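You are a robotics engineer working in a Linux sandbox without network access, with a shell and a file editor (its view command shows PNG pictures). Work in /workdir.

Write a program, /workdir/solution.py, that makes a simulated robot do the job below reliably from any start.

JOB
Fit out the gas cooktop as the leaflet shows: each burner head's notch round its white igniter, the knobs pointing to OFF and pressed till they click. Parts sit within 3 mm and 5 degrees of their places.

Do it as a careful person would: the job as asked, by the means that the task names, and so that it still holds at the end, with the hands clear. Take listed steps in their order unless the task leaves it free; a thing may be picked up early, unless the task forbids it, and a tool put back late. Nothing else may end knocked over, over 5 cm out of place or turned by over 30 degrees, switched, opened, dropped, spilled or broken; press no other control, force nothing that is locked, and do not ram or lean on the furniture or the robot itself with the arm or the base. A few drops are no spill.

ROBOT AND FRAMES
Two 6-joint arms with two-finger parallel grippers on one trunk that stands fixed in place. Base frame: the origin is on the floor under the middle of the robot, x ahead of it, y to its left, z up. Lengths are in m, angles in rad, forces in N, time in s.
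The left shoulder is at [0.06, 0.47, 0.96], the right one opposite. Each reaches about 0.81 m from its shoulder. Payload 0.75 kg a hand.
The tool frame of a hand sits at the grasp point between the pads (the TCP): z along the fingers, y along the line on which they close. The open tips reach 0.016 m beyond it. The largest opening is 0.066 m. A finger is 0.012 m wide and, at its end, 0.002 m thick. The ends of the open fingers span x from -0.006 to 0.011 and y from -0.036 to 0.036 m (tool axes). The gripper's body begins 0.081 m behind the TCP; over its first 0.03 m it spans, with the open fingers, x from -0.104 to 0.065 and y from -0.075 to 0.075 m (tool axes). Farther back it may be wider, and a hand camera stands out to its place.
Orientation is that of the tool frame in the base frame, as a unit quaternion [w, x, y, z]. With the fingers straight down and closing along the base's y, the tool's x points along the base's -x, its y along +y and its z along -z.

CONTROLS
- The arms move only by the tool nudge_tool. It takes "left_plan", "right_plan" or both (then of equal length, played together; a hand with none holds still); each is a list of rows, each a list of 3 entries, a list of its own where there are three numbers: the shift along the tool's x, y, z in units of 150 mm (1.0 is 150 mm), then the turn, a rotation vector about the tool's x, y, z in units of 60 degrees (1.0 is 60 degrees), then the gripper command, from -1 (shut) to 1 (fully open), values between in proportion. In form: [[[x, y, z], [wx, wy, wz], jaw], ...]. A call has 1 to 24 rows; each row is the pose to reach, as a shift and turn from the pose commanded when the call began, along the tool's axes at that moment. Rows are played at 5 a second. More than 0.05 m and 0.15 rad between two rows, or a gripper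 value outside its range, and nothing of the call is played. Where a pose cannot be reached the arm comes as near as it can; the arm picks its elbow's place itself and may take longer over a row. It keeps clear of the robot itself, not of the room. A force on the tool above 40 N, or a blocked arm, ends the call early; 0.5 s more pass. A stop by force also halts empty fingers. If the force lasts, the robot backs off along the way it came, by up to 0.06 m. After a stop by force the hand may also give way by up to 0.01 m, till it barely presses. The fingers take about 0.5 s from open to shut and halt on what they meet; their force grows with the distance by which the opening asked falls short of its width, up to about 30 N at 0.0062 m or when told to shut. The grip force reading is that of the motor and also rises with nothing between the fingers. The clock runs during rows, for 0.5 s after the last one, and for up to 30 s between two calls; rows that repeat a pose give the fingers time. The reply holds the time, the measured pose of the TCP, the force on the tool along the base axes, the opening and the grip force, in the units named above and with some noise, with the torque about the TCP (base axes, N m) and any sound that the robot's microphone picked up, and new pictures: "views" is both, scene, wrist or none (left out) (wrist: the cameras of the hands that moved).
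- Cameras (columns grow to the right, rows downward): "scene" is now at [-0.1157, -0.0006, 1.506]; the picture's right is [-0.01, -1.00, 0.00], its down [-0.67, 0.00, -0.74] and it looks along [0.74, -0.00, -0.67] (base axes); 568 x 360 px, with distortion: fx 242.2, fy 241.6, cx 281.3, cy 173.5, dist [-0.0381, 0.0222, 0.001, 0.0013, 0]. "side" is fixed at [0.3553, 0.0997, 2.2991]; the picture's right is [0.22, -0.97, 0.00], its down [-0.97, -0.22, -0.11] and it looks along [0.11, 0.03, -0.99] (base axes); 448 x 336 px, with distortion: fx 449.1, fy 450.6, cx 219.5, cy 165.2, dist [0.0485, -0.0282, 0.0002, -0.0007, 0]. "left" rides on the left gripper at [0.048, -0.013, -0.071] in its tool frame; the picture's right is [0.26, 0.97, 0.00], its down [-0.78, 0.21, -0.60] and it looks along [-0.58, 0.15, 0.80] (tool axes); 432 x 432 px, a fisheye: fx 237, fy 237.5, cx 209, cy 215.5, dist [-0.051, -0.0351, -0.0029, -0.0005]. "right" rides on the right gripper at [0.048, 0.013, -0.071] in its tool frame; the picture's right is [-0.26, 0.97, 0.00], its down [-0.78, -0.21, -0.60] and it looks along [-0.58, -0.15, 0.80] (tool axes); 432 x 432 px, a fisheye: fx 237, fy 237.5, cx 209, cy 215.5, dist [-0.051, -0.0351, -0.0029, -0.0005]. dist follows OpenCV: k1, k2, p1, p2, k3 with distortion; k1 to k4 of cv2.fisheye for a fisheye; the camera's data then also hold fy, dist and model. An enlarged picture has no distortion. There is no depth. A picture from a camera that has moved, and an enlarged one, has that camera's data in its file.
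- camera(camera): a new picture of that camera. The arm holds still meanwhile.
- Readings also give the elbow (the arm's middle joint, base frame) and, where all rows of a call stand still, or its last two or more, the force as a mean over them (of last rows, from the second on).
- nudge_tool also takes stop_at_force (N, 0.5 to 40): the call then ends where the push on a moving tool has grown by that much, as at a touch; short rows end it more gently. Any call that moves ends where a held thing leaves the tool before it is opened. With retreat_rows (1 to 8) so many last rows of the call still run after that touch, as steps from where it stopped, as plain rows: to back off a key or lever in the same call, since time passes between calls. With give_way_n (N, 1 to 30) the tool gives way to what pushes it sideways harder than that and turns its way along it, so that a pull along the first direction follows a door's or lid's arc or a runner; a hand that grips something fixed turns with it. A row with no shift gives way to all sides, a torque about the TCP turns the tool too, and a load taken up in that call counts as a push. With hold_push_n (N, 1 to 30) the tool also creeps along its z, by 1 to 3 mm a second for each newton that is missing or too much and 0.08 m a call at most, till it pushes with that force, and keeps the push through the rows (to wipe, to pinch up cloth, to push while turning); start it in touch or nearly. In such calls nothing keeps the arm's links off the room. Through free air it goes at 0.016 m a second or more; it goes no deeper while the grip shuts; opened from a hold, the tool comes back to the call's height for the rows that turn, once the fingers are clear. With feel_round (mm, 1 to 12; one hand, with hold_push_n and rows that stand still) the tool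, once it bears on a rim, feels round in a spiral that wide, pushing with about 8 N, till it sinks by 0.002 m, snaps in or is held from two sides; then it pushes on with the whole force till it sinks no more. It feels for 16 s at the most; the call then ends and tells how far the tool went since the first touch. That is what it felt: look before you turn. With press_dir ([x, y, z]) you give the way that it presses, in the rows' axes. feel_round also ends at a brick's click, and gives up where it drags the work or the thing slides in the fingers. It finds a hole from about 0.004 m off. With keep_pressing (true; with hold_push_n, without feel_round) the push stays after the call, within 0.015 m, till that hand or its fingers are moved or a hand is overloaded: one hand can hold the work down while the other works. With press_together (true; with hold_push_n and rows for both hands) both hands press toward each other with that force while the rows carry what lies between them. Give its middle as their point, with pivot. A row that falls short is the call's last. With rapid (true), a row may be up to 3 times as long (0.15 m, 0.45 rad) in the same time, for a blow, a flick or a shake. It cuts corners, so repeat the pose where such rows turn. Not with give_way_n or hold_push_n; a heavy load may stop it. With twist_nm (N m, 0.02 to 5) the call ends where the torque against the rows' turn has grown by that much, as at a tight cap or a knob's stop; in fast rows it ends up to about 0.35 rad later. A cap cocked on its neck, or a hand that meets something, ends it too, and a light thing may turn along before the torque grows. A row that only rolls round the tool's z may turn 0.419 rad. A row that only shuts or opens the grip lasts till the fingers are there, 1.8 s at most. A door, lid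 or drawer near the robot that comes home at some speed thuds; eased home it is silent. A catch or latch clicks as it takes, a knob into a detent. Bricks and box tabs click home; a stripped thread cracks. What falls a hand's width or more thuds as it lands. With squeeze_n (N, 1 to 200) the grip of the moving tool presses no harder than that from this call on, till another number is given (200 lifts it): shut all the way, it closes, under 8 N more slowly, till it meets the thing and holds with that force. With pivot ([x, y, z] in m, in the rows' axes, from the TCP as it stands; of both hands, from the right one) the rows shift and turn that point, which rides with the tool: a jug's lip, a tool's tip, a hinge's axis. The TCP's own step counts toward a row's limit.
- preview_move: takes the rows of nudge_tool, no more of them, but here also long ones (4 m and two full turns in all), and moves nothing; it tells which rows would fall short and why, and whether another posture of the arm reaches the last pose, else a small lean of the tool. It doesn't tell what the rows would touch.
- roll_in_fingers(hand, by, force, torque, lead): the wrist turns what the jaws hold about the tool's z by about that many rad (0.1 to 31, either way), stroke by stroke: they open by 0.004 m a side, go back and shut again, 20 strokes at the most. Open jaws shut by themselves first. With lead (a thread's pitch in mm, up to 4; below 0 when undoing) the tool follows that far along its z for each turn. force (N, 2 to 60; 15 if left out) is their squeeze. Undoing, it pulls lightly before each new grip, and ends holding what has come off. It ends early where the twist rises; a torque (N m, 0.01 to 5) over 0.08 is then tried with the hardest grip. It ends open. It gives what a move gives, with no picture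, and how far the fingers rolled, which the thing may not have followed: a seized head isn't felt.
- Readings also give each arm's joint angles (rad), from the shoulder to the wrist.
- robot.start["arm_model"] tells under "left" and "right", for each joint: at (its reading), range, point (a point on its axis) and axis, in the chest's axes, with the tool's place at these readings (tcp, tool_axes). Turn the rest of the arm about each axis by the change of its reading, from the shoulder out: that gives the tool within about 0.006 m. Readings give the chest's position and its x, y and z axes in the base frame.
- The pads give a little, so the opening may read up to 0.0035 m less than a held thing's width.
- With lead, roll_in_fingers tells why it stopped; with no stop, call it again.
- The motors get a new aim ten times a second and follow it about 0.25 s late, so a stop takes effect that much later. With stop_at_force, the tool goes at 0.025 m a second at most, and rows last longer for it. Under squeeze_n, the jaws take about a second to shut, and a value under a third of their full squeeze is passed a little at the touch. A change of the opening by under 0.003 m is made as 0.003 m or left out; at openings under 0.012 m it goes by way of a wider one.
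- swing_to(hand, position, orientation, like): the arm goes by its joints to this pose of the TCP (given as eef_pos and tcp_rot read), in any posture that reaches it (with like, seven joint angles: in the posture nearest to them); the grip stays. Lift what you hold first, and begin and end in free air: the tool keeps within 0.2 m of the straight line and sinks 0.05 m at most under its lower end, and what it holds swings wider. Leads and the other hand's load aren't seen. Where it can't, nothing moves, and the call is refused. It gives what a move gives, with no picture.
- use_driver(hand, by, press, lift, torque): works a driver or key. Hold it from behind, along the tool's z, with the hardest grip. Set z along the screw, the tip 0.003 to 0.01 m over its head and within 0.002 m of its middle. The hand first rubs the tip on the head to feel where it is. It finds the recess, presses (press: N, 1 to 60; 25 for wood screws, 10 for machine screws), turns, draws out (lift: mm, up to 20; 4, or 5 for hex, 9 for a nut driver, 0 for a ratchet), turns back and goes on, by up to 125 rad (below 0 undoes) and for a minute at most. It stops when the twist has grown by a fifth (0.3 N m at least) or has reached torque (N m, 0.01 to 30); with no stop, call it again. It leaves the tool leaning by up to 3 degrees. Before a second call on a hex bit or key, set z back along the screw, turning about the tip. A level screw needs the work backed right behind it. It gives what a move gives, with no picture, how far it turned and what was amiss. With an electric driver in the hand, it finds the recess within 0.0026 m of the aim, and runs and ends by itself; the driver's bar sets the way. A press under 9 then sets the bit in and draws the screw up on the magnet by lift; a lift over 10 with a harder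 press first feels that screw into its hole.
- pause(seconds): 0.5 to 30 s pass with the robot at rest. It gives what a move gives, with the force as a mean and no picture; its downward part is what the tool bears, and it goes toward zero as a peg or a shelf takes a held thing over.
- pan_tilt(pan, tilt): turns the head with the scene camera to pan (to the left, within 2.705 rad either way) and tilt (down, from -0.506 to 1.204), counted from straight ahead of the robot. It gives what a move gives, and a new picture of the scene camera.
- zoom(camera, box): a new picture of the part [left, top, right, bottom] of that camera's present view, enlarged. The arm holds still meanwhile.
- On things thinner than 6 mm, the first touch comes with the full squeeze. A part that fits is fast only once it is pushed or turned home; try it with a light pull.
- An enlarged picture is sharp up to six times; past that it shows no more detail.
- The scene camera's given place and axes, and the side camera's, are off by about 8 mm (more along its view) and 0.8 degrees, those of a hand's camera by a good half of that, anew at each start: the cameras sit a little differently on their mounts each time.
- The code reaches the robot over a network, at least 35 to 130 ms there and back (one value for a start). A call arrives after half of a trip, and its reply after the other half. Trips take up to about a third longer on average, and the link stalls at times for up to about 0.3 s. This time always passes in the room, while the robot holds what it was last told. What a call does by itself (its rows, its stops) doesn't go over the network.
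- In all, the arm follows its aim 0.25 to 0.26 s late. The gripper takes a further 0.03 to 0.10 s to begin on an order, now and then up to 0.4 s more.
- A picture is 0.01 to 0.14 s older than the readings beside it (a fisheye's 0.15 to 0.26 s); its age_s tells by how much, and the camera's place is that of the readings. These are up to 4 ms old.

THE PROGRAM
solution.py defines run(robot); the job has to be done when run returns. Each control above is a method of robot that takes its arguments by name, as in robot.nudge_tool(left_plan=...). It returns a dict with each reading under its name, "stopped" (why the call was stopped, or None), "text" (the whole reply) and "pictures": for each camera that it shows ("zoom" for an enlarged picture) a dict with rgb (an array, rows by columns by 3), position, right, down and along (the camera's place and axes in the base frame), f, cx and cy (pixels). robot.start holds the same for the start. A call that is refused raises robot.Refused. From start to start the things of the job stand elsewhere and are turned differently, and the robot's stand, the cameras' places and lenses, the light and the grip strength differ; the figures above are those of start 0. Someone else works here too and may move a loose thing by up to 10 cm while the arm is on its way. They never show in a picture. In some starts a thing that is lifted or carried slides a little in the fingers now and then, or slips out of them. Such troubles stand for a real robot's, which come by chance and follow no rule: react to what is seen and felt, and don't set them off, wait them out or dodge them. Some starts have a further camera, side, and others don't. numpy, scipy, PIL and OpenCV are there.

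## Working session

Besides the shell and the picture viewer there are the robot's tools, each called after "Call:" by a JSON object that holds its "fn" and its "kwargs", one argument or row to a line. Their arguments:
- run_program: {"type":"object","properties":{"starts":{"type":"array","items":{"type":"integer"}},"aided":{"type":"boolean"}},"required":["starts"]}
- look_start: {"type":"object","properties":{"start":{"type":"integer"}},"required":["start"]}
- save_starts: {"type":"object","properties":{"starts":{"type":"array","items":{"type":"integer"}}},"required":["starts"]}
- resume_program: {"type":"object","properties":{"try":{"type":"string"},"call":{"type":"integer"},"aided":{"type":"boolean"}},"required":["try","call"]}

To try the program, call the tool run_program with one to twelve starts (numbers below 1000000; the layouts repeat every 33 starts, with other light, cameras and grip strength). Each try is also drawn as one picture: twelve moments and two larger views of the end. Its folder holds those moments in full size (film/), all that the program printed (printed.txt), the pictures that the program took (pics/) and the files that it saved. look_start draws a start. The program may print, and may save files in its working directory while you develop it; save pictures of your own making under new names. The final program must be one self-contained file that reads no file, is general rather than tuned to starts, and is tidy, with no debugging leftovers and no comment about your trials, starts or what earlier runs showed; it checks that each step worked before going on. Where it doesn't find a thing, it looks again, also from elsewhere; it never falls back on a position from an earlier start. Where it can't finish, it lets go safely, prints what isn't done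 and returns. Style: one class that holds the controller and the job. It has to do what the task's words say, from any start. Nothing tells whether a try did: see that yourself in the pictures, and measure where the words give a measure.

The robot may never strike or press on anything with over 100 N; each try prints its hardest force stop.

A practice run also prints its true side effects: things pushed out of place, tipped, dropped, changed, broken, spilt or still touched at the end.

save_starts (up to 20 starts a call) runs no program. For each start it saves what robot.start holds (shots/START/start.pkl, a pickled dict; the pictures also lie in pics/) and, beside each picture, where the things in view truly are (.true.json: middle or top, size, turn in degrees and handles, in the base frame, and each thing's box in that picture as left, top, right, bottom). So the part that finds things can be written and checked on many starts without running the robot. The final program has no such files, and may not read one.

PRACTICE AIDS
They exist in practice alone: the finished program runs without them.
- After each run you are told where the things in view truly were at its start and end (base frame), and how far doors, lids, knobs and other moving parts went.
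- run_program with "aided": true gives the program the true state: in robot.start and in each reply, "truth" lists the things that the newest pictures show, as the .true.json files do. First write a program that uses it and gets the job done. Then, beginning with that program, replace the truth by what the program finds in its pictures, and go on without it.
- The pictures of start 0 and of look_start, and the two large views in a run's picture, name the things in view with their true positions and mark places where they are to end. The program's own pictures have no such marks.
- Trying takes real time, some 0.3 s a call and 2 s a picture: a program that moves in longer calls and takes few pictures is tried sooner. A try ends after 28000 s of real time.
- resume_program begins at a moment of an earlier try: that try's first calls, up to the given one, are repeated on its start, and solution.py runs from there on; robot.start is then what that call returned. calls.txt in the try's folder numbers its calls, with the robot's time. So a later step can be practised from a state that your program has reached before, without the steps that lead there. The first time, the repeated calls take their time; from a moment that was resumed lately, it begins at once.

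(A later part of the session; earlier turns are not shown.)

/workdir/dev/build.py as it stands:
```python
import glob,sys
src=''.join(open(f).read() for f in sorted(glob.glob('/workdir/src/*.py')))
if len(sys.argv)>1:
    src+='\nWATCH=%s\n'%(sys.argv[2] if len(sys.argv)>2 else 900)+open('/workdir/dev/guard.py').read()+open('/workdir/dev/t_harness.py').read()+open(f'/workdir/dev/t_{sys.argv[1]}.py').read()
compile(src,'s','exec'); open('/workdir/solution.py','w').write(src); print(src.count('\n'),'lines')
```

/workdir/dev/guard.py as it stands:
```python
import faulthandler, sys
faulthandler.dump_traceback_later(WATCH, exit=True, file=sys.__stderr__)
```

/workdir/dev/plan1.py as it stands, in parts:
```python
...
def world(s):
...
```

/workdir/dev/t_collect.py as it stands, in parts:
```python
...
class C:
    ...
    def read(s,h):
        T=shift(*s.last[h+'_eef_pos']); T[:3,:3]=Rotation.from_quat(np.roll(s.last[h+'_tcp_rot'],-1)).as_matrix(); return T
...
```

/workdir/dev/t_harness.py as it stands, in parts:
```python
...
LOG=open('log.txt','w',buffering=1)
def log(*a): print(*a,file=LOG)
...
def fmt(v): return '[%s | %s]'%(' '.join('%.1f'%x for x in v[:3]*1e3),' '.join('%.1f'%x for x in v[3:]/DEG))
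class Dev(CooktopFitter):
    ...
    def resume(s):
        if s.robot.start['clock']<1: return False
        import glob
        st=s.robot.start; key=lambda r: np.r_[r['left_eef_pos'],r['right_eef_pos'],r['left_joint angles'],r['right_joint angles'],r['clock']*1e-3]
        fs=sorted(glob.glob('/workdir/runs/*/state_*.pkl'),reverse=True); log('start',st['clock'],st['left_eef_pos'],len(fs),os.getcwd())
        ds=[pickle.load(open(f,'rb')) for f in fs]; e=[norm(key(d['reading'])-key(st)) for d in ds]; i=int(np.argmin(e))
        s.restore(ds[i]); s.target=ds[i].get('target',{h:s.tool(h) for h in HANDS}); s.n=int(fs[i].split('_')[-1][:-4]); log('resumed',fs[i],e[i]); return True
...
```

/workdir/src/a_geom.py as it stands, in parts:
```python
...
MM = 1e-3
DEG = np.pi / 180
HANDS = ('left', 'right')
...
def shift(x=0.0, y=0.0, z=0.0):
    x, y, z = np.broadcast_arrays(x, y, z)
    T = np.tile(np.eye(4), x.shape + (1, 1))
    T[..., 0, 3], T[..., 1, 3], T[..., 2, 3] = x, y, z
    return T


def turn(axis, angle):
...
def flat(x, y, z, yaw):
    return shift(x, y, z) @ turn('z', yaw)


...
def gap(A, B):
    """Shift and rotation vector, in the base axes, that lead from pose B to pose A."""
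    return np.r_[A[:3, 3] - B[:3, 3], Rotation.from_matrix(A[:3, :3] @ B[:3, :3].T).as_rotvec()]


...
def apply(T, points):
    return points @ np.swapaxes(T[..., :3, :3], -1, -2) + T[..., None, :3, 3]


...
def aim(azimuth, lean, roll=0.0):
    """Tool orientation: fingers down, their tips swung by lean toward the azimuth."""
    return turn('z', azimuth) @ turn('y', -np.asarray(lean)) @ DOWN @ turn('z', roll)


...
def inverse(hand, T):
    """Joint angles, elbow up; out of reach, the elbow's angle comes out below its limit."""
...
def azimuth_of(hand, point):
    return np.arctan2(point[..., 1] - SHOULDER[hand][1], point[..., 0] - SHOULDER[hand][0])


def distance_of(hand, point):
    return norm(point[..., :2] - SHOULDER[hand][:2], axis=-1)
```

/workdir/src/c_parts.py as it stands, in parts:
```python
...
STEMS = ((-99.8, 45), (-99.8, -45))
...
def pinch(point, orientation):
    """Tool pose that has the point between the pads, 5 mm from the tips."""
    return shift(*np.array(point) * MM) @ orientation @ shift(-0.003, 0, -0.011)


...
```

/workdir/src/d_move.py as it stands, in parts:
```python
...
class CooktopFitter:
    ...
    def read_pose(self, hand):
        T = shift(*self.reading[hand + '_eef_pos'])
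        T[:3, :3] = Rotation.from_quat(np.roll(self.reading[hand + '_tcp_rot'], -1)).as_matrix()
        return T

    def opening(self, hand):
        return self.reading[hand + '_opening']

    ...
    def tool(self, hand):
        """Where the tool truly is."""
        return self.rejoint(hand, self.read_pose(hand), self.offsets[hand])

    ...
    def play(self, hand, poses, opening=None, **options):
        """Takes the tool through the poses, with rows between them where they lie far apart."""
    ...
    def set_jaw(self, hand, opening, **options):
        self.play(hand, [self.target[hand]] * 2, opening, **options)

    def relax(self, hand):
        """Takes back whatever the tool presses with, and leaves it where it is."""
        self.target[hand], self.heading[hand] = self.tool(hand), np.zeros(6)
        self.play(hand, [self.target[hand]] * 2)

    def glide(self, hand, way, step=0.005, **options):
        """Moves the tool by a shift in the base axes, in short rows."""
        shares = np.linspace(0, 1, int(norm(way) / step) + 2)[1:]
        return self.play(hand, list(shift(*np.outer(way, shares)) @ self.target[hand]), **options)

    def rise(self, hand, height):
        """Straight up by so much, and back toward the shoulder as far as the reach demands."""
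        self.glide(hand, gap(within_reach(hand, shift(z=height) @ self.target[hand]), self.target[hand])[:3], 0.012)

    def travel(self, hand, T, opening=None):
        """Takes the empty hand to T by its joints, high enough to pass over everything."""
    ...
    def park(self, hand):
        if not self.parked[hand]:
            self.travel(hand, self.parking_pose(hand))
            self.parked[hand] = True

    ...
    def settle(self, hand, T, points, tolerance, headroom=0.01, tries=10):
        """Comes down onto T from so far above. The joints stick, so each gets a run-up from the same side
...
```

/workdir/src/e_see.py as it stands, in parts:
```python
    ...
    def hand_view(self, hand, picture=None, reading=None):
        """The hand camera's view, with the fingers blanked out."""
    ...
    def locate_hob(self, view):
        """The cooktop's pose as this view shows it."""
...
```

View /tmp/a.png

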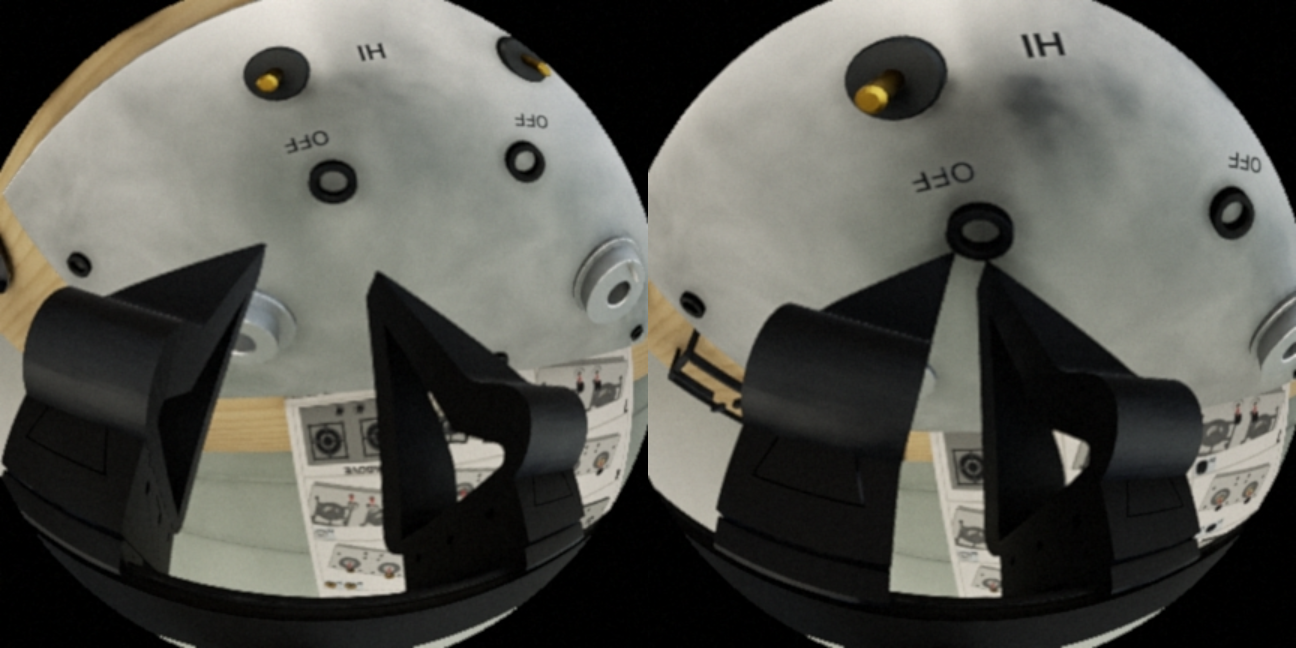

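```bash
cd /workdir; timeout 100 python3 dev/lay3.py; cat dev/lay3.py; tail -30 runs/023_start0/solution.py | cut -c1-260; tail -30 runs/023_start0/log.txt | cut -c1-200
```

```text
0 [0.57 0.16] 0 571/921 687/743 488/790 542/714 | goal idx 1.05/9.00 1.38/9.00 | pick 1.17/9.00 9.00/1.23
1 [0.58 0.21] -5 580/975 660/781 475/851 513/771 | goal idx 1.10/9.00 1.28/9.00 | pick 1.09/9.00 9.00/1.37
2 [0.54 0.2 ] 2 521/936 637/753 437/807 492/730 | goal idx 0.93/9.00 1.26/9.00 | pick 1.27/9.00 9.00/1.05
3 [0.58 0.13] -8 609/908 705/714 513/783 558/703 | goal idx 1.15/9.00 1.39/1.44 | pick 1.31/9.00 9.00/1.20
4 [0.58 0.19] -179 636/737 518/922 701/878 664/943 | goal idx 1.26/9.00 0.93/9.00 | pick 9.00/1.33 1.18/9.00
5 [0.65 0.11] -3 665/933 773/762 577/798 626/725 | goal idx 1.26/9.00 9.00/9.00 | pick 1.21/9.00 9.00/1.37
6 [0.55 0.27] 1 518/995 608/804 417/868 461/789 | goal idx 0.97/9.00 1.17/9.00 | pick 1.08/9.00 9.00/1.26
7 [0.58 0.2 ] 3 563/960 675/785 477/826 530/752 | goal idx 1.03/9.00 1.34/9.00 | pick 1.38/9.00 9.00/1.36
8 [0.55 0.19] -1 547/939 653/751 457/811 507/733 | goal idx 0.99/9.00 1.29/9.00 | pick 1.06/9.00 9.00/1.12
9 [0.53 0.26] -3 516/983 597/783 410/862 449/780 | goal idx 0.96/9.00 1.14/9.00 | pick 1.13/9.00 9.00/1.35
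10 [0.57 0.17] -1 570/925 681/743 484/795 536/718 | goal idx 1.04/9.00 1.36/9.00 | pick 1.21/9.00 9.00/1.36
11 [0.58 0.13] 4 581/903 717/740 513/766 574/696 | goal idx 1.09/9.00 1.46/9.00 | pick 1.28/9.00 9.00/1.28
12 [0.59 0.2 ] 2 576/966 683/791 487/833 538/759 | goal idx 1.06/9.00 1.36/9.00 | pick 1.42/9.00 9.00/1.34
13 [0.57 0.15] 0 570/913 689/735 489/782 544/706 | goal idx 1.05/9.00 1.38/9.00 | pick 1.37/9.00 9.00/1.38
14 [0.62 0.21] 0 605/991 699/813 508/859 552/784 | goal idx 1.14/9.00 1.38/9.00 | pick 1.16/9.00 9.00/1.33
15 [0.59 0.2 ] -4 583/968 670/777 482/842 523/763 | goal idx 1.11/9.00 1.31/9.00 | pick 1.19/9.00 9.00/1.40
16 [0.63 0.1 ] -174 739/718 588/870 786/865 735/917 | goal idx 9.00/1.43 1.12/9.00 | pick 9.00/1.35 1.43/9.00
17 [0.62 0.1 ] 0 641/909 765/746 564/772 620/702 | goal idx 1.22/9.00 9.00/9.00 | pick 1.42/9.00 9.00/1.37
18 [0.6  0.12] 0 614/909 736/740 536/774 592/702 | goal idx 1.16/9.00 9.00/9.00 | pick 1.32/9.00 9.00/1.12
19 [0.6  0.18] 2 593/953 706/782 508/818 561/746 | goal idx 1.10/9.00 1.41/9.00 | pick 1.11/9.00 9.00/1.30
import sys; sys.argv=sys.argv[:1]
exec(open('/workdir/dev/plan1.py').read().split("if __name__")[0])
import PIL.Image as I
K=300
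def px(p): return (int((0.85-p[1])*K),int((0.95-p[0])*K))
ims=[]
def index(q,D):
    up,fo=UPPER_ARM*np.sin(q[...,1]+CRANK),FOREARM*np.sin(q[...,1]+q[...,2]); return up,fo
for s in range(20):
    c=world(s); im=np.full((int(0.72*K),int(1.33*K),3),255,np.uint8)
    if c is not None:
        for h,col in zip(HANDS,((255,0,0),(0,0,255))):
            for r in (0.6,0.72): cv2.circle(im,px(SHOULDER[h]),int(r*K),col,1)
        for sh,T in [(COOKTOP,c.hob)]+[(p.shape,p.pose) for p in c.parts]:
            for q in apply(T,sh.edges[:,:3]): cv2.circle(im,px(q),0,(0,0,0),-1)
        for (x,y),r in zip(BURNERS.values(),(9,6)): cv2.circle(im,px(apply(c.hob,np.array([[x,y,0]])*MM)[0]),r,(0,150,0),2)
        def best(poses):
            out=[]
            for h in HANDS:
                T=poses[:,None]@GRATE.holds; q=inverse(h,T); up,fo=index(q,0); wr=T[...,:3,3]-HAND*T[...,:3,2]
                o=distance_of(h,T[...,:3,3])-distance_of(h,wr); ix=2.224*up+1.3675*fo+0.36*o+0.5*distance_of(h,poses[0][:3,3])
                out.append(np.where(joint_room(q)>0,ix,9).min())
            return '%.2f/%.2f'%tuple(out)
        d=['%.0f/%.0f'%tuple(distance_of(h,c.goal_poses(c.parts[i])[0][:3,3])*1e3 for h in HANDS) for i in (0,1,8,9)]
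        print(s,c.hob[:2,3],round(yaw_of(c.hob)/DEG),*d,'| goal idx',best(c.goal_poses(c.parts[6])),best(c.goal_poses(c.parts[7])),'| pick',best(c.parts[6].pose[None]),best(c.parts[7].pose[None]))
    cv2.putText(im,str(s),(5,20),0,0.7,(0,0,0),2); ims.append(im)
I.fromarray(np.vstack([np.hstack(ims[i:i+4]) for i in range(0,20,4)])).save('/workdir/pics/m.png')
        pickle.dump((p,pose,s.state()),open(name+'.pkl','wb'))

    def tru(s,name,T):
        ts=[t for t in s.truth if name in t['name']]
        if not ts: return None
        t=min(ts,key=lambda t:norm(np.array(t['centre'])-T[:3,3])); return t['centre'],t['tilt'],t['yaw']
    def trial(s,m,goal,off,how):
        hand,shape=m.hand,m.part.shape
        s.hover(inv(s.hob)@shift(off[0]*MM,off[1]*MM)@s.hob@goal,shape.depth+0.004,0.0007)
        a=gap(s.tool(hand)@s.held.grip,s.hob@goal)
        try: how(hand,a[2])
        except Setback as e: log('setback',e)
        b=gap(s.tool(hand)@s.held.grip,s.hob@goal); F=s.reading[hand+'_wrist_force']; g,H=s.held.grip,s.hob
        s.look_at_load(True); c=gap(s.tool(hand)@s.held.grip,s.hob@goal)
        log('TRIAL',shape.name,fmt(a),'->',fmt(b),'vis',fmt(c),'F',F,s.tru(shape.name,s.hob@goal)); s.hob=H; s.held.grip=g
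    def again(s,m,goal):
        s.rise(m.hand,m.part.shape.clear+0.012); s.hover(goal,m.part.shape.clear+0.01,0.003); s.look_at_load(True)
    def lower(s,h,d,**k): return s.glide(h,np.array([0,0,-d]),0.004,**k)
    def feel(s,hand,r=4,f=5):
        s.play(hand,[s.command[hand]]*2,hold_push_n=f,feel_round=r,press_dir=(-s.command[hand][2,:3]).tolist()); s.command[hand]=s.read_pose(hand)
def run(robot):
    s=Dev(robot); s.resume(); h=s.held.hand; goal=inv(s.hob)@s.goal_poses(10)[0]
    try:
        s.hover(goal,0.024,0.0007); a=gap(s.tool(h)@s.held.grip,s.hob@goal); s.lower(h,a[2])
        for k in range(9):
            r=s.lower(h,0.003); log(k,fmt(gap(s.tool(h)@s.held.grip,s.hob@goal)),'F',r[h+'_wrist_force'],[(k,v) for k,v in r.items() if 'sound' in k or 'hear' in k])
            if k%2==0:
                g=s.held.grip; s.look_at_load(False); s.held.grip=g; log(s.tru('control knob',s.hob@goal))
        s.rise(h,0.025); s.let_go()
    except Exception: traceback.print_exc(file=LOG); print('EXC')
start 242.7 [0.4757, 0.2054, 0.849] 29 /workdir/runs/023_start0
resumed /workdir/runs/022_start0/state_154.pkl 0.0004358898943540703
155    miss [0.6 0.3 0.8] F [2.6, -0.8, 3.5]
0 [0.7 -0.5 2.7 | -0.2 -0.1 0.3] F [-5.1, 5.1, 11.0] []
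158  held [0.1 -0.1 -0.1 | 0.0 0.5 -0.2] sup 0.92 54 tilt 0.4 op 0.035
([0.471, 0.205, 0.808], 1, -90.0)
1 [0.8 -0.6 2.6 | -0.2 -0.1 0.3] F [-6.2, 4.8, 14.4] []
2 [0.9 -0.6 2.5 | -0.2 -0.2 0.4] F [-2.4, 2.9, 18.7] []
161  held [0.3 -0.1 -0.2 | 0.1 0.6 -0.1] sup 0.92 54 tilt 0.4 op 0.035
([0.471, 0.205, 0.808], 1, -90.0)
162 TEXT heard: snap
3 [1.1 -0.4 -0.2 | -0.2 -0.2 0.4] F [-3.9, 3.1, 19.2] [('heard', 'snap')]
4 [1.9 -0.5 -2.5 | -0.3 -0.4 0.4] F [-3.9, 2.9, 19.2] []
164  held [2.0 -0.0 -3.8 | 0.0 1.0 0.9] sup 0.93 52 tilt 0.5 op 0.035
([0.47, 0.205, 0.807], 0, -90.0)
5 [2.6 -0.8 -4.2 | -0.4 -0.5 0.5] F [-2.7, 3.5, 19.7] []
6 [3.8 -1.0 -7.2 | -0.5 -0.8 0.5] F [-4.8, 5.3, 19.2] []
167  held [-0.9 0.5 -4.2 | -0.0 -2.4 0.4] sup 0.80 32 tilt 3.3 op 0.0347
([0.47, 0.205, 0.807], 0, -90.0)
7 [4.5 -1.1 -8.0 | -0.6 -0.9 0.5] F [-5.1, 3.8, 21.5] []
8 [4.7 -1.1 -8.0 | -0.6 -0.9 0.5] F [-6.6, 4.6, 25.4] []
170  held [-0.8 0.4 -5.5 | 0.0 -4.2 0.7] sup 0.82 32 tilt 5.3 op 0.0345
([0.47, 0.205, 0.807], 0, -90.0)
171 TEXT heard: pop
```

```bash
cd /workdir
cat > dev/t_a.py <<'E'
def run(robot):
    s=Dev(robot); s.resume(); h='left'
    def rep(tag):
        q=inverse(h,s.read_pose(h)); F=np.array(s.reading[h+'_wrist_force']); R=turn('z',q[0])[:3,:3]; e=gap(s.tool(h),s.target[h]); t=s.known['hob']
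        log(s.n,tag,'q3 %.2f err r,t,z %s rot %s F %s op %.4f hob %s %s'%(q[2],e[:3]@R*1e3,e[3:]@R/DEG,F@R,s.opening(h),t['centre'][:2],t['yaw']))
    try:
      s.park('right')
      for lean,pull in ((30,0.06),):
        pose=lambda: flat(*apply(s.hob,np.array([[*STEMS[1],0]])*MM)[0],0)
        P=pose(); az=azimuth_of(h,P[:3,3]); hold=pinch((0,0,13),aim(az,lean*DEG))
        tips=np.array([(0.003,k*0.013,0.016) for k in (1,-1)])
        s.travel(h,shift(z=0.045)@pose()@hold,0.026); s.locate_hob(s.hand_view(h))
        s.settle(h,pose()@hold,tips,0.0015,0.02); rep('down')
        s.set_jaw(h,0.0,squeeze_n=200); rep('pinched'); s.hand_view(h)
        r=np.array([np.cos(az),np.sin(az),0])
        for k in range(6): s.glide(h,-0.01*r,0.003); rep('pull'); k%2 and s.hand_view(h)
        s.hand_view(h); s.relax(h); rep('relaxed'); s.set_jaw(h,0.034); s.rise(h,0.045); s.set_jaw(h,0.034)
      s.park(h)
      # both hands close together, empty
      G=flat(0.36,0,0.83,0)
      for r in (0.06,0.04,0.029,0.02):
        for hand,q in (('right',1),('left',3)):
            T=G@turn('z',q*np.pi/2)@pinch((-r*1e3,0,46),aim(0,45*DEG))
            log(hand,r,inverse(hand,T).round(2)*10)
            if r==0.06: s.travel(hand,T,0.026)
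            else: s.play(hand,[T]*2)
            log(fmt(gap(s.tool(hand),T)),s.reading[hand+'_wrist_force'])
        s.hand_view('left')
    except Exception: traceback.print_exc(file=LOG); print('EXC')
E
python3 dev/build.py a 900
```

```text
1365 lines
```

Call:
{"fn": "resume_program", "kwargs": {
  "try": "028_start3",
  "call": 32,
  "aided": true
}}

```text
start 3: the program ran to its end; ended at 134 s after 36 calls; force stops 0; side effects: none; picture: runs/034_start3/film.png
truly, at the start (base frame, m): gas cooktop middle [0.58, 0.128, 0.777], turned -98.0 degrees; drip ring middle [0.455, 0.604, 0.747], turned -22.0 degrees; large burner head middle [0.356, -0.025, 0.752], turned 176.0 degrees; large burner cap middle [0.356, 0.294, 0.747], turned -60.0 degrees; burner grate middle [0.726, 0.505, 0.765], turned 152.0 degrees; knob bezel middle [0.454, 0.458, 0.744], turned -67.0 degrees; drip ring middle [0.412, -0.272, 0.747], turned -134.0 degrees; small burner head middle [0.332, 0.449, 0.752], turned -102.0 degrees; small burner cap middle [0.375, 0.048, 0.747], turned -90.0 degrees; burner grate middle [0.633, -0.241, 0.765], turned 99.0 degrees; knob bezel middle [0.346, -0.106, 0.744], turned 20.0 degrees; control knob middle [0.356, 0.196, 0.752], turned 151.0 degrees; control knob middle [0.348, 0.121, 0.752], turned 160.0 degrees
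truly, at the end (base frame, m): gas cooktop middle [0.546, 0.15, 0.777], turned -105.0 degrees; drip ring middle [0.455, 0.604, 0.747], turned -22.0 degrees; large burner head middle [0.35, -0.025, 0.752], turned -179.0 degrees; large burner cap middle [0.356, 0.294, 0.747], turned -60.0 degrees; burner grate middle [0.726, 0.505, 0.765], turned 152.0 degrees; knob bezel middle [0.454, 0.458, 0.744], turned -67.0 degrees; drip ring middle [0.412, -0.272, 0.747], turned -134.0 degrees; small burner head middle [0.332, 0.449, 0.752], turned -102.0 degrees; small burner cap middle [0.373, 0.049, 0.747], turned -89.0 degrees; burner grate middle [0.633, -0.241, 0.765], turned 99.0 degrees; knob bezel middle [0.346, -0.106, 0.744], turned 20.0 degrees; control knob middle [0.356, 0.196, 0.752], turned 151.0 degrees; control knob middle [0.348, 0.121, 0.752], turned 160.0 degrees
```

```bash
cd /workdir; cat runs/034_start3/log.txt | cut -c1-220
```

```text
start 84.2 [0.2954, 0.602, 1.0484] 85 /workdir/runs/034_start3
resumed /workdir/runs/028_start3/state_32.pkl 0.0002999999999999669
35  hob [-0.0 0.4 0.4 | -0.0 -0.0 0.1] sup 0.97 200
36    miss [ 0.6 -0.   0.6] F [1.1, -2.2, 5.1]
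36 down q3 1.64 err r,t,z [0.3 0.4 0.5] rot [-0.2 -0.2  0.5] F [ 2.3 -0.9  5.1] op 0.0261 hob [0.58, 0.128] -98.0
37 pinched q3 1.64 err r,t,z [0.5 0.1 0.9] rot [-0.2 -0.3  0.2] F [ 1.9 -0.3  6.2] op 0.0059 hob [0.58, 0.128] -98.0
39 pull q3 1.68 err r,t,z [4.2 0.  1.4] rot [-0.1 -0.8  0.2] F [ 21.6   1.2 -10.8] op 0.0059 hob [0.577, 0.13] -99.0
40 pull q3 1.73 err r,t,z [4.1 0.5 1.4] rot [-0.1 -0.8  0.2] F [ 20.6   0.3 -10.9] op 0.0059 hob [0.57, 0.134] -100.0
42 pull q3 1.77 err r,t,z [4.3 0.6 1.7] rot [-0.1 -0.9  0.3] F [ 20.7  -0.  -10.6] op 0.0059 hob [0.564, 0.138] -101.0
43 pull q3 1.82 err r,t,z [5.2 1.1 2.1] rot [-0.1 -0.9  0.3] F [ 21.4  -0.1 -11. ] op 0.0059 hob [0.558, 0.142] -103.0
45 pull q3 1.86 err r,t,z [5.8 1.5 1.9] rot [-0.1 -1.   0.3] F [ 20.    0.4 -10.1] op 0.0059 hob [0.552, 0.146] -104.0
46 pull q3 1.90 err r,t,z [6.5 1.9 2.5] rot [-0.2 -1.2  0.4] F [ 20.6   0.6 -10.8] op 0.0059 hob [0.546, 0.15] -105.0
49  relax [15.9, -13.1, -10.8] -> [1.4, -1.1, -5.2] [-0.1 0.1 -0.0 | -0.0 0.0 -0.0]
49 relaxed q3 1.90 err r,t,z [-0.1  0.  -0. ] rot [-0.  0. -0.] F [ 1.8  0.1 -5.2] op 0.0059 hob [0.546, 0.15] -105.0
right 0.06 [  7.2   3.8  18.7  11.3   6.3 -17.2]
[0.6 -0.5 0.5 | -0.3 -0.0 -0.0] [-5.4, -5.7, 3.0]
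left 0.06 [ -7.2   3.8  18.7 -11.3   6.3  17.2]
[2.0 -1.8 -0.9 | -0.1 -0.1 0.1] [-4.4, 5.1, 3.4]
right 0.04 [  7.6   4.1  18.2  11.    6.2 -16.6]
[-0.2 0.1 0.0 | -0.1 -0.4 0.3] [-6.6, -7.1, 1.4]
left 0.04 [ -7.6   4.1  18.2 -11.    6.2  16.6]
[0.8 -0.1 -2.0 | 0.0 -0.0 0.1] [-8.3, 7.5, 1.4]
right 0.029 [  7.8   4.3  17.8  10.8   6.1 -16.2]
[0.3 -0.3 -1.1 | -0.1 -0.3 0.1] [-6.3, -7.3, 1.5]
left 0.029 [ -7.8   4.3  17.8 -10.8   6.1  16.2]
[0.2 -0.1 -1.8 | 0.3 0.1 -0.1] [-7.1, 7.4, 1.1]
right 0.02 [  7.9   4.5  17.5  10.7   6.  -15.9]
[0.0 -0.3 -0.2 | -0.1 -0.2 0.0] [-6.7, -7.8, 1.1]
left 0.02 [ -7.9   4.5  17.5 -10.7   6.   15.9]
[0.7 0.2 -1.4 | 0.2 0.0 -0.0] [-7.3, 7.9, 1.9]
```

```bash
cd /workdir; ls runs/034_start3/pics runs/034_start3/film | head -40; python3 - <<'E'
import cv2,glob,numpy as np
fs=sorted(glob.glob('runs/034_start3/pics/*left.png'))
a=cv2.imread(fs[-2]); b=cv2.imread(sorted(glob.glob('runs/034_start3/film/*'))[-1]); print(b.shape)
b=cv2.resize(b,None,fx=648/b.shape[0],fy=648/b.shape[0]); a=cv2.resize(a,(648,648))
cv2.imwrite('/tmp/a.png',np.hstack([a,b]))
E
```

```text
runs/034_start3/film:
00_79s.png
01_84s.png
02_90s.png
03_96s.png
04_101s.png
05_107s.png
06_107s.png
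07_113s.png
08_120s.png
09_126s.png
10_133s.png
11_134s.png

runs/034_start3/pics:
047_left.json
047_left.png
050_left.json
050_left.png
054_left.json
054_left.png
057_left.json
057_left.png
061_left.json
061_left.png
062_left.json
062_left.png
077_left.json
077_left.png
080_left.json
080_left.png
083_left.json
083_left.png
087_left.json
087_left.png
(400, 640, 3)
```

View /tmp/a.png

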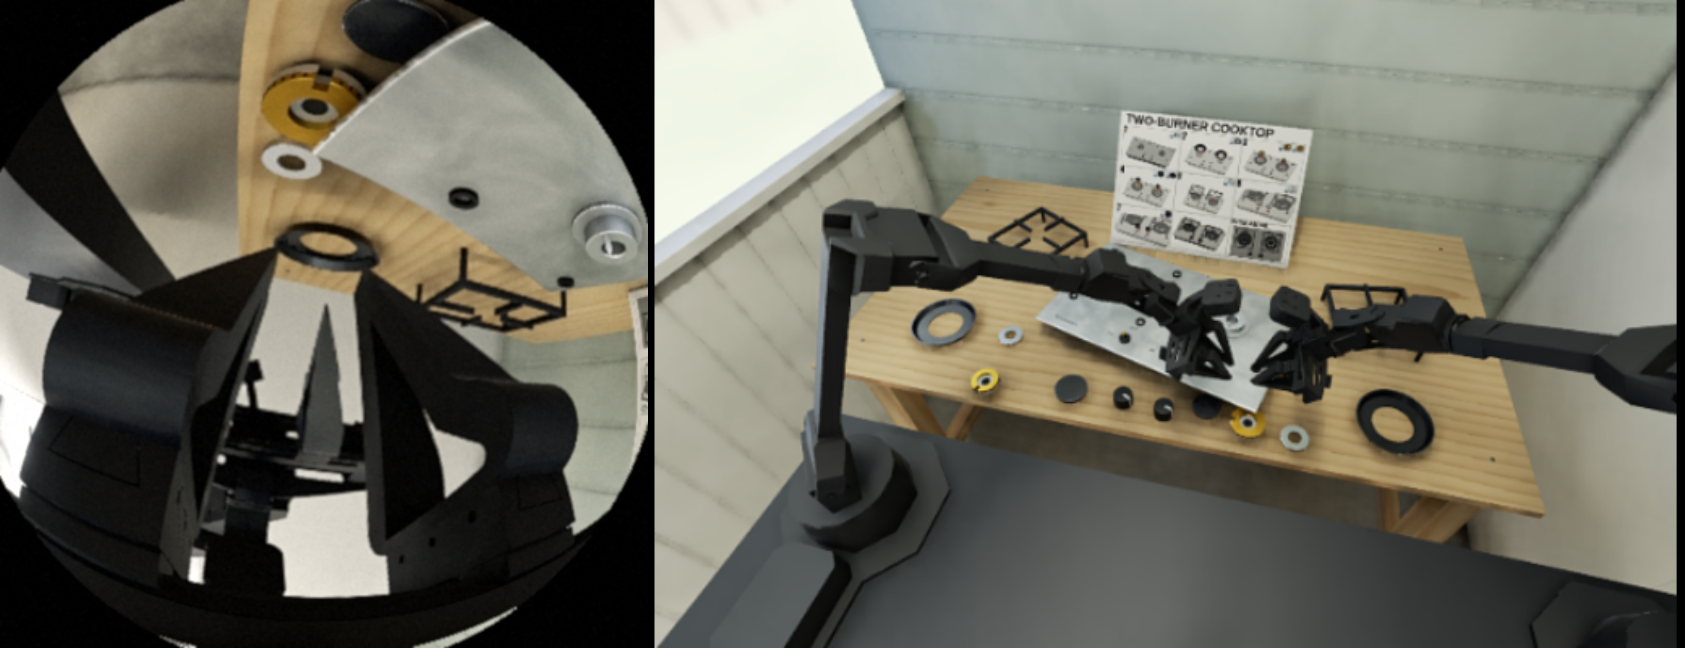

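```bash
cd /workdir; grep MARK runs/028_start0/log.txt; cat dev/plan1.py; timeout 100 python3 - <<'E'
exec(open('/workdir/dev/plan1.py').read().split("if __name__")[0])
for s in range(20):
    c=world(s)
    if c is None: continue
    print(s,' '.join('%3.0f'%(min(distance_of(h,p.pose[:3,3]) for h in HANDS)*1e3) for p in c.parts),'| xmin %.0f'%((c.hob[0,3]-c.table[0][0])*1e3), (c.table*1e3).round().ravel())
E
```

```text
=== MARK 33 calibrated t 87.8 cpu 34
=== MARK 56 drip ring t 122.3 cpu 35
=== MARK 80 drip ring t 159.3 cpu 36
=== MARK 122 small burner head t 219.1 cpu 37
=== MARK 144 large burner head t 250.0 cpu 38
=== MARK 172 small burner cap t 291.4 cpu 39
=== MARK 194 large burner cap t 322.1 cpu 39
=== MARK 207 setback t 347.1 cpu 40
import sys,glob,json,time,pickle
for f in sorted(glob.glob('/workdir/src/*.py')): src=globals().get('src','')+open(f).read()
exec(src)
np.set_printoptions(precision=2, suppress=True, linewidth=200)
def world(s):
    st=pickle.load(open(f'/workdir/shots/{s}/start.pkl','rb')); th={}
    for f in glob.glob(f'/workdir/shots/{s}/pics/*.true.json'):
        for t in json.load(open(f))['things']: th[(t['name'],tuple(t['centre']))]=t
    th=list(th.values()); c=CooktopFitter(Record(start=st))
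    h=[t for t in th if t['name']=='gas cooktop'][0]; c.hob=flat(*h['centre'][:2],TABLE+PLATE*MM,(h['yaw']+90)*DEG)
    for p in c.parts:
        m=[t for t in th if p.shape.name in t['name'] and not (p.shape.name=='knob' and 'bezel' in t['name'])]
        if not m: return None
        t=m[0]; th.remove(t); p.pose=flat(*t['centre'][:2],TABLE,(t['yaw']+{'head':-90,'knob':90}.get(p.shape.name[-4:],0))*DEG)
    c.pair_up(); c.leaflet=flat(*c.hob[:3,3],0)
    return c
def lean(T): return np.arccos(-T[2,2])/DEG
if __name__=='__main__':
  for s in map(int,sys.argv[1:]):
    c=world(s)
    if c is None: print(s,'incomplete'); continue
    out=[]; t0=time.time()
    for i in range(12):
        txt=''; p=c.next_part()
        for leg in range(3):
            b=c.plan(p)
            if np.isinf(b.cost): txt+='X'; b.target=c.goal_poses(p)[0]; b.final=True
            else: txt+='%s%.0f/%.0f'%(b.hand[0].upper(),lean(b.hold),b.cost)+('' if b.final else '^>' if b.target[2,3]>0.76 else '>')
            p.pose=b.target
            if b.final: break
        p.fitted=True; p.pose=inv(c.hob)@b.target
        out.append(txt)
    print(s,c.hob[:2,3],round(yaw_of(c.hob)/DEG),' '.join(out),'%.0fs'%(time.time()-t0),flush=True)
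0 418 416 525 333 388 516 595 637 308 503 400 438 | xmin 228 [ 342. -373.  779.  687.]
1 373 488 550 307 348 475 551 701 404 510 376 414 | xmin 280 [ 304. -310.  796.  744.]
2 385 352 470 273 320 395 649 558 431 494 334 388 | xmin 275 [ 261. -372.  798.  778.]
3 417 404 534 273 344 527 667 617 394 463 403 452 | xmin 273 [ 307. -336.  837.  668.]
4 413 430 530 315 372 527 660 620 502 273 455 430 | xmin 277 [ 306. -373.  794.  719.]
5 397 445 510 515 413 522 612 709 391 451 508 566 | xmin 269 [ 376. -415.  837.  699.]
6 393 427 480 286 284 402 539 648 320 499 347 595 | xmin 271 [ 274. -253.  718.  808.]
7 458 451 540 297 346 515 689 698 477 623 396 504 | xmin 250 [ 331. -371.  847.  791.]
8 370 379 546 394 286 472 537 573 246 489 365 419 | xmin 280 [ 273. -340.  695.  728.]
9 427 392 533 277 313 594 595 692 237 515 330 444 | xmin 270 [ 263. -273.  763.  751.]
10 441 474 525 534 348 502 636 698 314 599 389 496 | xmin 265 [ 303. -365.  824.  726.]
11 385 399 507 330 382 542 650 656 330 441 396 462 | xmin 254 [ 326. -419.  821.  682.]
12 424 414 548 351 360 457 728 668 305 551 442 492 | xmin 263 [ 329. -455.  893.  698.]
13 353 415 528 495 372 557 683 703 325 485 430 522 | xmin 236 [ 330. -366.  854.  643.]
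14 454 492 542 346 400 555 611 684 458 609 406 508 | xmin 248 [ 372. -302.  794.  757.]
15 428 415 530 362 364 475 588 696 338 512 417 512 | xmin 254 [ 333. -417.  801.  762.]
16 433 481 497 538 429 585 686 726 429 370 537 475 | xmin 264 [ 368. -423.  897.  686.]
17 448 427 531 504 472 503 730 702 402 489 522 404 | xmin 251 [ 372. -404.  875.  699.]
18 445 406 557 533 376 530 672 579 322 459 434 464 | xmin 264 [ 337. -368.  821.  632.]
19 321 401 530 342 372 519 549 671 370 429 395 488 | xmin 315 [ 288. -350.  786.  685.]
```

```bash
cd /workdir; grep -h -E "INSPECT|INSERT" runs/028_start*/log.txt | cut -c1-130; cat dev/off.py dev/hb.py
```

```text
51 INSERT drip ring True TRUE (1.0 1.0 0.0 tilt 0 yaw 0)
56 INSPECT drip ring ok [0.5 -0.4 -0.2 | 0.1 -0.0 0.0] TRUE (1.0 1.0 0.0 tilt 0 yaw 0)
75 INSERT drip ring True TRUE (1.0 -1.0 1.0 tilt 1 yaw 0)
80 INSPECT drip ring ok [0.8 -0.3 0.1 | -0.0 0.2 -0.0] TRUE (1.0 -1.0 0.0 tilt 0 yaw 0)
104 INSERT small burner head False TRUE (11.0 -8.0 10.0 tilt 0 yaw -3)
117 INSERT small burner head True TRUE (1.0 0.0 1.0 tilt 2 yaw -2)
122 INSPECT small burner head ok [1.7 0.1 1.8 | 0.1 0.2 -2.3] TRUE (0.0 0.0 0.0 tilt 0 yaw -3)
139 INSERT large burner head True TRUE (0.0 -1.0 0.0 tilt 0 yaw 0)
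144 INSPECT large burner head ok [0.0 -0.9 2.5 | 1.0 -0.4 0.2] TRUE (0.0 0.0 0.0 tilt 0 yaw 0)
167 INSERT small burner cap True TRUE (0.0 0.0 -0.0 tilt 0 yaw 0)
172 INSPECT small burner cap ok [0.9 -0.0 0.0 | -0.7 0.0 -0.0] TRUE (1.0 0.0 -0.0 tilt 0 yaw 0)
189 INSERT large burner cap True TRUE (-1.0 0.0 3.0 tilt 2 yaw 0)
194 INSPECT large burner cap ok [-0.3 -0.8 0.5 | -1.1 -0.8 -0.0] TRUE (-1.0 0.0 -0.0 tilt 0 yaw 0)
80 INSERT drip ring True TRUE (1.5 -0.9 3.0 tilt 3 yaw 0)
85 INSPECT drip ring ok [0.1 0.2 0.5 | -0.3 0.1 0.0] TRUE (1.5 -0.9 0.0 tilt 0 yaw 0)
106 INSERT drip ring True TRUE (-0.2 -0.1 1.0 tilt 1 yaw 0)
111 INSPECT drip ring ok [-1.3 -0.0 0.3 | -0.0 -0.0 -0.0] TRUE (-2.1 -1.3 0.0 tilt 0 yaw 0)
132 INSERT small burner head False TRUE (15.1 -7.7 12.0 tilt 12 yaw -3)
151 INSERT small burner head False TRUE (9.9 -5.2 10.0 tilt 0 yaw -4)
168 INSERT small burner head False TRUE (8.9 -5.3 12.0 tilt 14 yaw -5)
173 INSPECT small burner head BAD [2.3 -2.0 1.9 | 0.2 -0.4 4.9] TRUE (0.4 0.0 0.0 tilt 0 yaw 6)
197 INSERT small burner head False TRUE (15.2 -8.7 10.0 tilt 0 yaw 0)
213 INSERT small burner head False TRUE (15.1 -7.7 10.0 tilt 1 yaw -1)
227 INSERT small burner head False TRUE (14.2 -8.8 10.0 tilt 1 yaw -1)
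61 INSERT drip ring True TRUE (6.0 3.7 7.0 tilt 4 yaw 0)
66 INSPECT drip ring BAD [-5.3 6.0 3.0 | -2.7 -1.4 -0.0] TRUE (8.1 5.7 3.0 tilt 3 yaw 0)
87 INSERT drip ring True TRUE (1.8 -2.1 0.0 tilt 0 yaw 0)
92 INSPECT drip ring ok [1.1 0.3 0.1 | 0.1 0.0 -0.0] TRUE (1.8 -2.1 0.0 tilt 0 yaw 0)
119 INSERT drip ring True TRUE (2.2 1.0 3.0 tilt 2 yaw 0)
124 INSPECT drip ring ok [1.8 -1.1 1.1 | -0.9 0.1 0.0] TRUE (2.2 1.0 3.0 tilt 3 yaw 0)
146 INSERT small burner head True TRUE (0.9 -1.1 2.0 tilt 5 yaw 0)
151 INSPECT small burner head ok [0.9 -1.3 2.4 | 0.6 -0.3 0.5] TRUE (0.9 -1.1 0.0 tilt 0 yaw 1)
166 INSERT large burner head True TRUE (1.1 -0.9 0.0 tilt 0 yaw 0)
171 INSPECT large burner head ok [0.4 -0.4 2.4 | 0.5 0.4 0.7] TRUE (1.1 -0.9 0.0 tilt 0 yaw 0)
195 INSERT small burner cap False TRUE (1.8 -2.1 6.0 tilt 1 yaw 0)
216 INSERT small burner cap False TRUE (4.8 -3.2 6.0 tilt 1 yaw 0)
236 INSERT small burner cap False TRUE (0.8 -2.1 4.0 tilt 8 yaw 0)
241 INSPECT small burner cap ok [0.1 0.7 0.5 | 0.7 1.9 -0.0] TRUE (-1.1 -0.0 -0.0 tilt 0 yaw 0)
278 INSERT large burner cap True TRUE (0.1 -0.9 2.0 tilt 3 yaw 0)
283 INSPECT large burner cap ok [0.3 -0.8 0.1 | -0.2 -2.0 -0.0] TRUE (0.1 -0.9 -0.0 tilt 0 yaw 0)
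49 INSERT drip ring True TRUE (1.6 1.0 0.0 tilt 0 yaw 0)
54 INSPECT drip ring ok [0.3 0.1 0.0 | 0.1 0.1 0.0] TRUE (1.6 1.0 0.0 tilt 0 yaw 0)
75 INSERT drip ring True TRUE (1.0 -0.8 1.0 tilt 1 yaw 0)
80 INSPECT drip ring ok [0.4 -0.5 0.3 | -0.2 0.0 0.0] TRUE (-0.2 0.0 0.0 tilt 0 yaw 0)
107 INSERT small burner head False TRUE (14.3 -10.4 10.0 tilt 0 yaw 1)
120 INSERT small burner head False TRUE (6.4 -4.4 12.0 tilt 20 yaw -2)
134 INSERT small burner head False TRUE (4.1 -2.7 8.0 tilt 21 yaw -1)
139 INSPECT small burner head BAD [2.2 -1.6 1.9 | -0.2 -0.2 0.8] TRUE (1.7 -0.0 0.0 tilt 0 yaw 1)
159 INSERT small burner head False TRUE (15.1 -9.2 10.0 tilt 0 yaw 0)
176 INSERT small burner head False TRUE (12.9 -7.5 10.0 tilt 0 yaw -1)
191 INSERT small burner head False TRUE (7.1 -2.3 12.0 tilt 24 yaw -9)
196 INSPECT small burner head BAD [2.8 -1.2 1.5 | -0.2 -0.3 -5.7] TRUE (0.7 -0.2 0.0 tilt 0 yaw -5)
215 INSERT small burner head False TRUE (12.9 -7.5 10.0 tilt 0 yaw 0)
229 INSERT small burner head False TRUE (6.0 -1.4 11.0 tilt 15 yaw -8)
import sys,glob,json,time,pickle,os,PIL.Image as I
src=''.join(open(f).read() for f in sorted(glob.glob('/workdir/src/*.py')))
exec(src)
np.set_printoptions(precision=2, suppress=True, linewidth=200)
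SHAPES={s.name:s for s,_ in STEPS}
def fmt(v): return '[%s | %s]'%(' '.join('%.1f'%x for x in v[:3]*1e3),' '.join('%.1f'%x for x in v[3:]/DEG))
def mk(d):
    c=CooktopFitter.__new__(CooktopFitter); vars(c).update(d); c.parts=[Record(**dict(p,shape=SHAPES[p['shape']])) for p in d['parts']]
    c.leaflet=d['leaflet'] if 'leaflet' in d else flat(*c.hob[:3,3],0)
    c.held=d['held'] and Record(**dict(d['held'],part=c.parts[d['held']['part']])); return c
def loadview(path):
    hand,pic,d=pickle.load(open(path,'rb')); c=mk(d); v=c.hand_view(hand,pic); v.rgb=np.array(pic['rgb'],np.uint8); v.hand=hand; v.truth=d['reading'].get('truth'); return c,v
def show(ims,cols,name='m'):
    h=max(i.shape[0] for i in ims); w=max(i.shape[1] for i in ims); W=np.zeros((h*((len(ims)+cols-1)//cols),w*cols,3),np.uint8)
    for k,i in enumerate(ims): W[k//cols*h:k//cols*h+i.shape[0],k%cols*w:k%cols*w+i.shape[1]]=i if i.ndim==3 else i[...,None]
    I.fromarray(W).save(f'/workdir/pics/{name}.png')
def crop(v,centre,half,k,layers=(),gamma=0.7):
    x0,y0=int(centre[0]-half),int(centre[1]-half)
    im=cv2.warpAffine(v.rgb,np.array([[k,0,-x0*k],[0,k,-y0*k]],float),(int(2*half*k),)*2,flags=cv2.INTER_CUBIC)
    im=(255*(im/255.)**gamma).astype(np.uint8)
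    for P,col in layers:
        for u in (project(v,P)-[x0,y0])*k: cv2.circle(im,(int(u[0]*16),int(u[1]*16)),14,col,-1,cv2.LINE_AA,4)
    return im
exec(open('/workdir/dev/off.py').read())
import re
def head(size,radius,d):
    s=head_shape(size,radius); r=radius+d.get('r',0)
    e=[circle(r+d.get('rt',0), d.get('zt',23.7)), circle(d.get('ri',14), 24), circle(d.get('ri',14), 17.3), circle(d.get('rb',7.6), 17.3, count=32),circle(r, d.get('zm',17.2)), circle(r, d.get('zl',10.3), shows=GLOSSY)]
    s.solids=s.outlined=[tube(d.get('ri',14), r+d.get('rt',0), 17.3, d.get('zt',23.7)), tube(0, r, d.get('zl',10.3), 17.3), tube(0, 11, 0, 10.3)]
    s.plain=np.vstack(e); s.edges=np.vstack([s.plain,s.mark]); return s
V=[]
for r in sorted(glob.glob('/workdir/runs/02[48]_start*')):
    for n,size,z in re.findall(r'^(\d+) INSPECT (\w+) burner head.*TRUE \(\S+ \S+ (\S+) tilt 0',open(r+'/log.txt').read(),re.M):
        if abs(float(z))<0.5:
            c,v=loadview(f'{r}/view_{n}.pkl'); i=2+(size=='small'); p=c.parts[i]; x,y,z,yaw=STEPS[i][1]; goal=flat(x*MM,y*MM,z*MM,yaw*DEG)
            v.in_hand=[(p.shape.solids,c.hob@goal)]; V.append((r[-10:],n,size,c,v,p,c.locate_hob(v).pose@goal))
for d in eval(sys.argv[1]):
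    out=[]
    for r,n,size,c,v,p,G in V:
        p.shape=head(size,29 if size=='large' else 24,d); f=c.locate_part(v,p,G,0.003,0.1); e=gap(f.pose,G); ray=G[:3,3]-v.pose[:3,3]
        h=ray[:2]/norm(ray[:2]); out.append((size=='large',norm(ray)*1e3,e[:2]@h*1e3,(e[1]*h[0]-e[0]*h[1])*1e3,e[2]*1e3,(e[4]*h[0]-e[3]*h[1])/DEG,f.support))
    out=np.array(out); print(d)
    if len(sys.argv)>2: print(out)
    for k in (0,1): print('  ',k,out[out[:,0]==k].mean(0)[2:],out[out[:,0]==k].std(0)[2:5])
```

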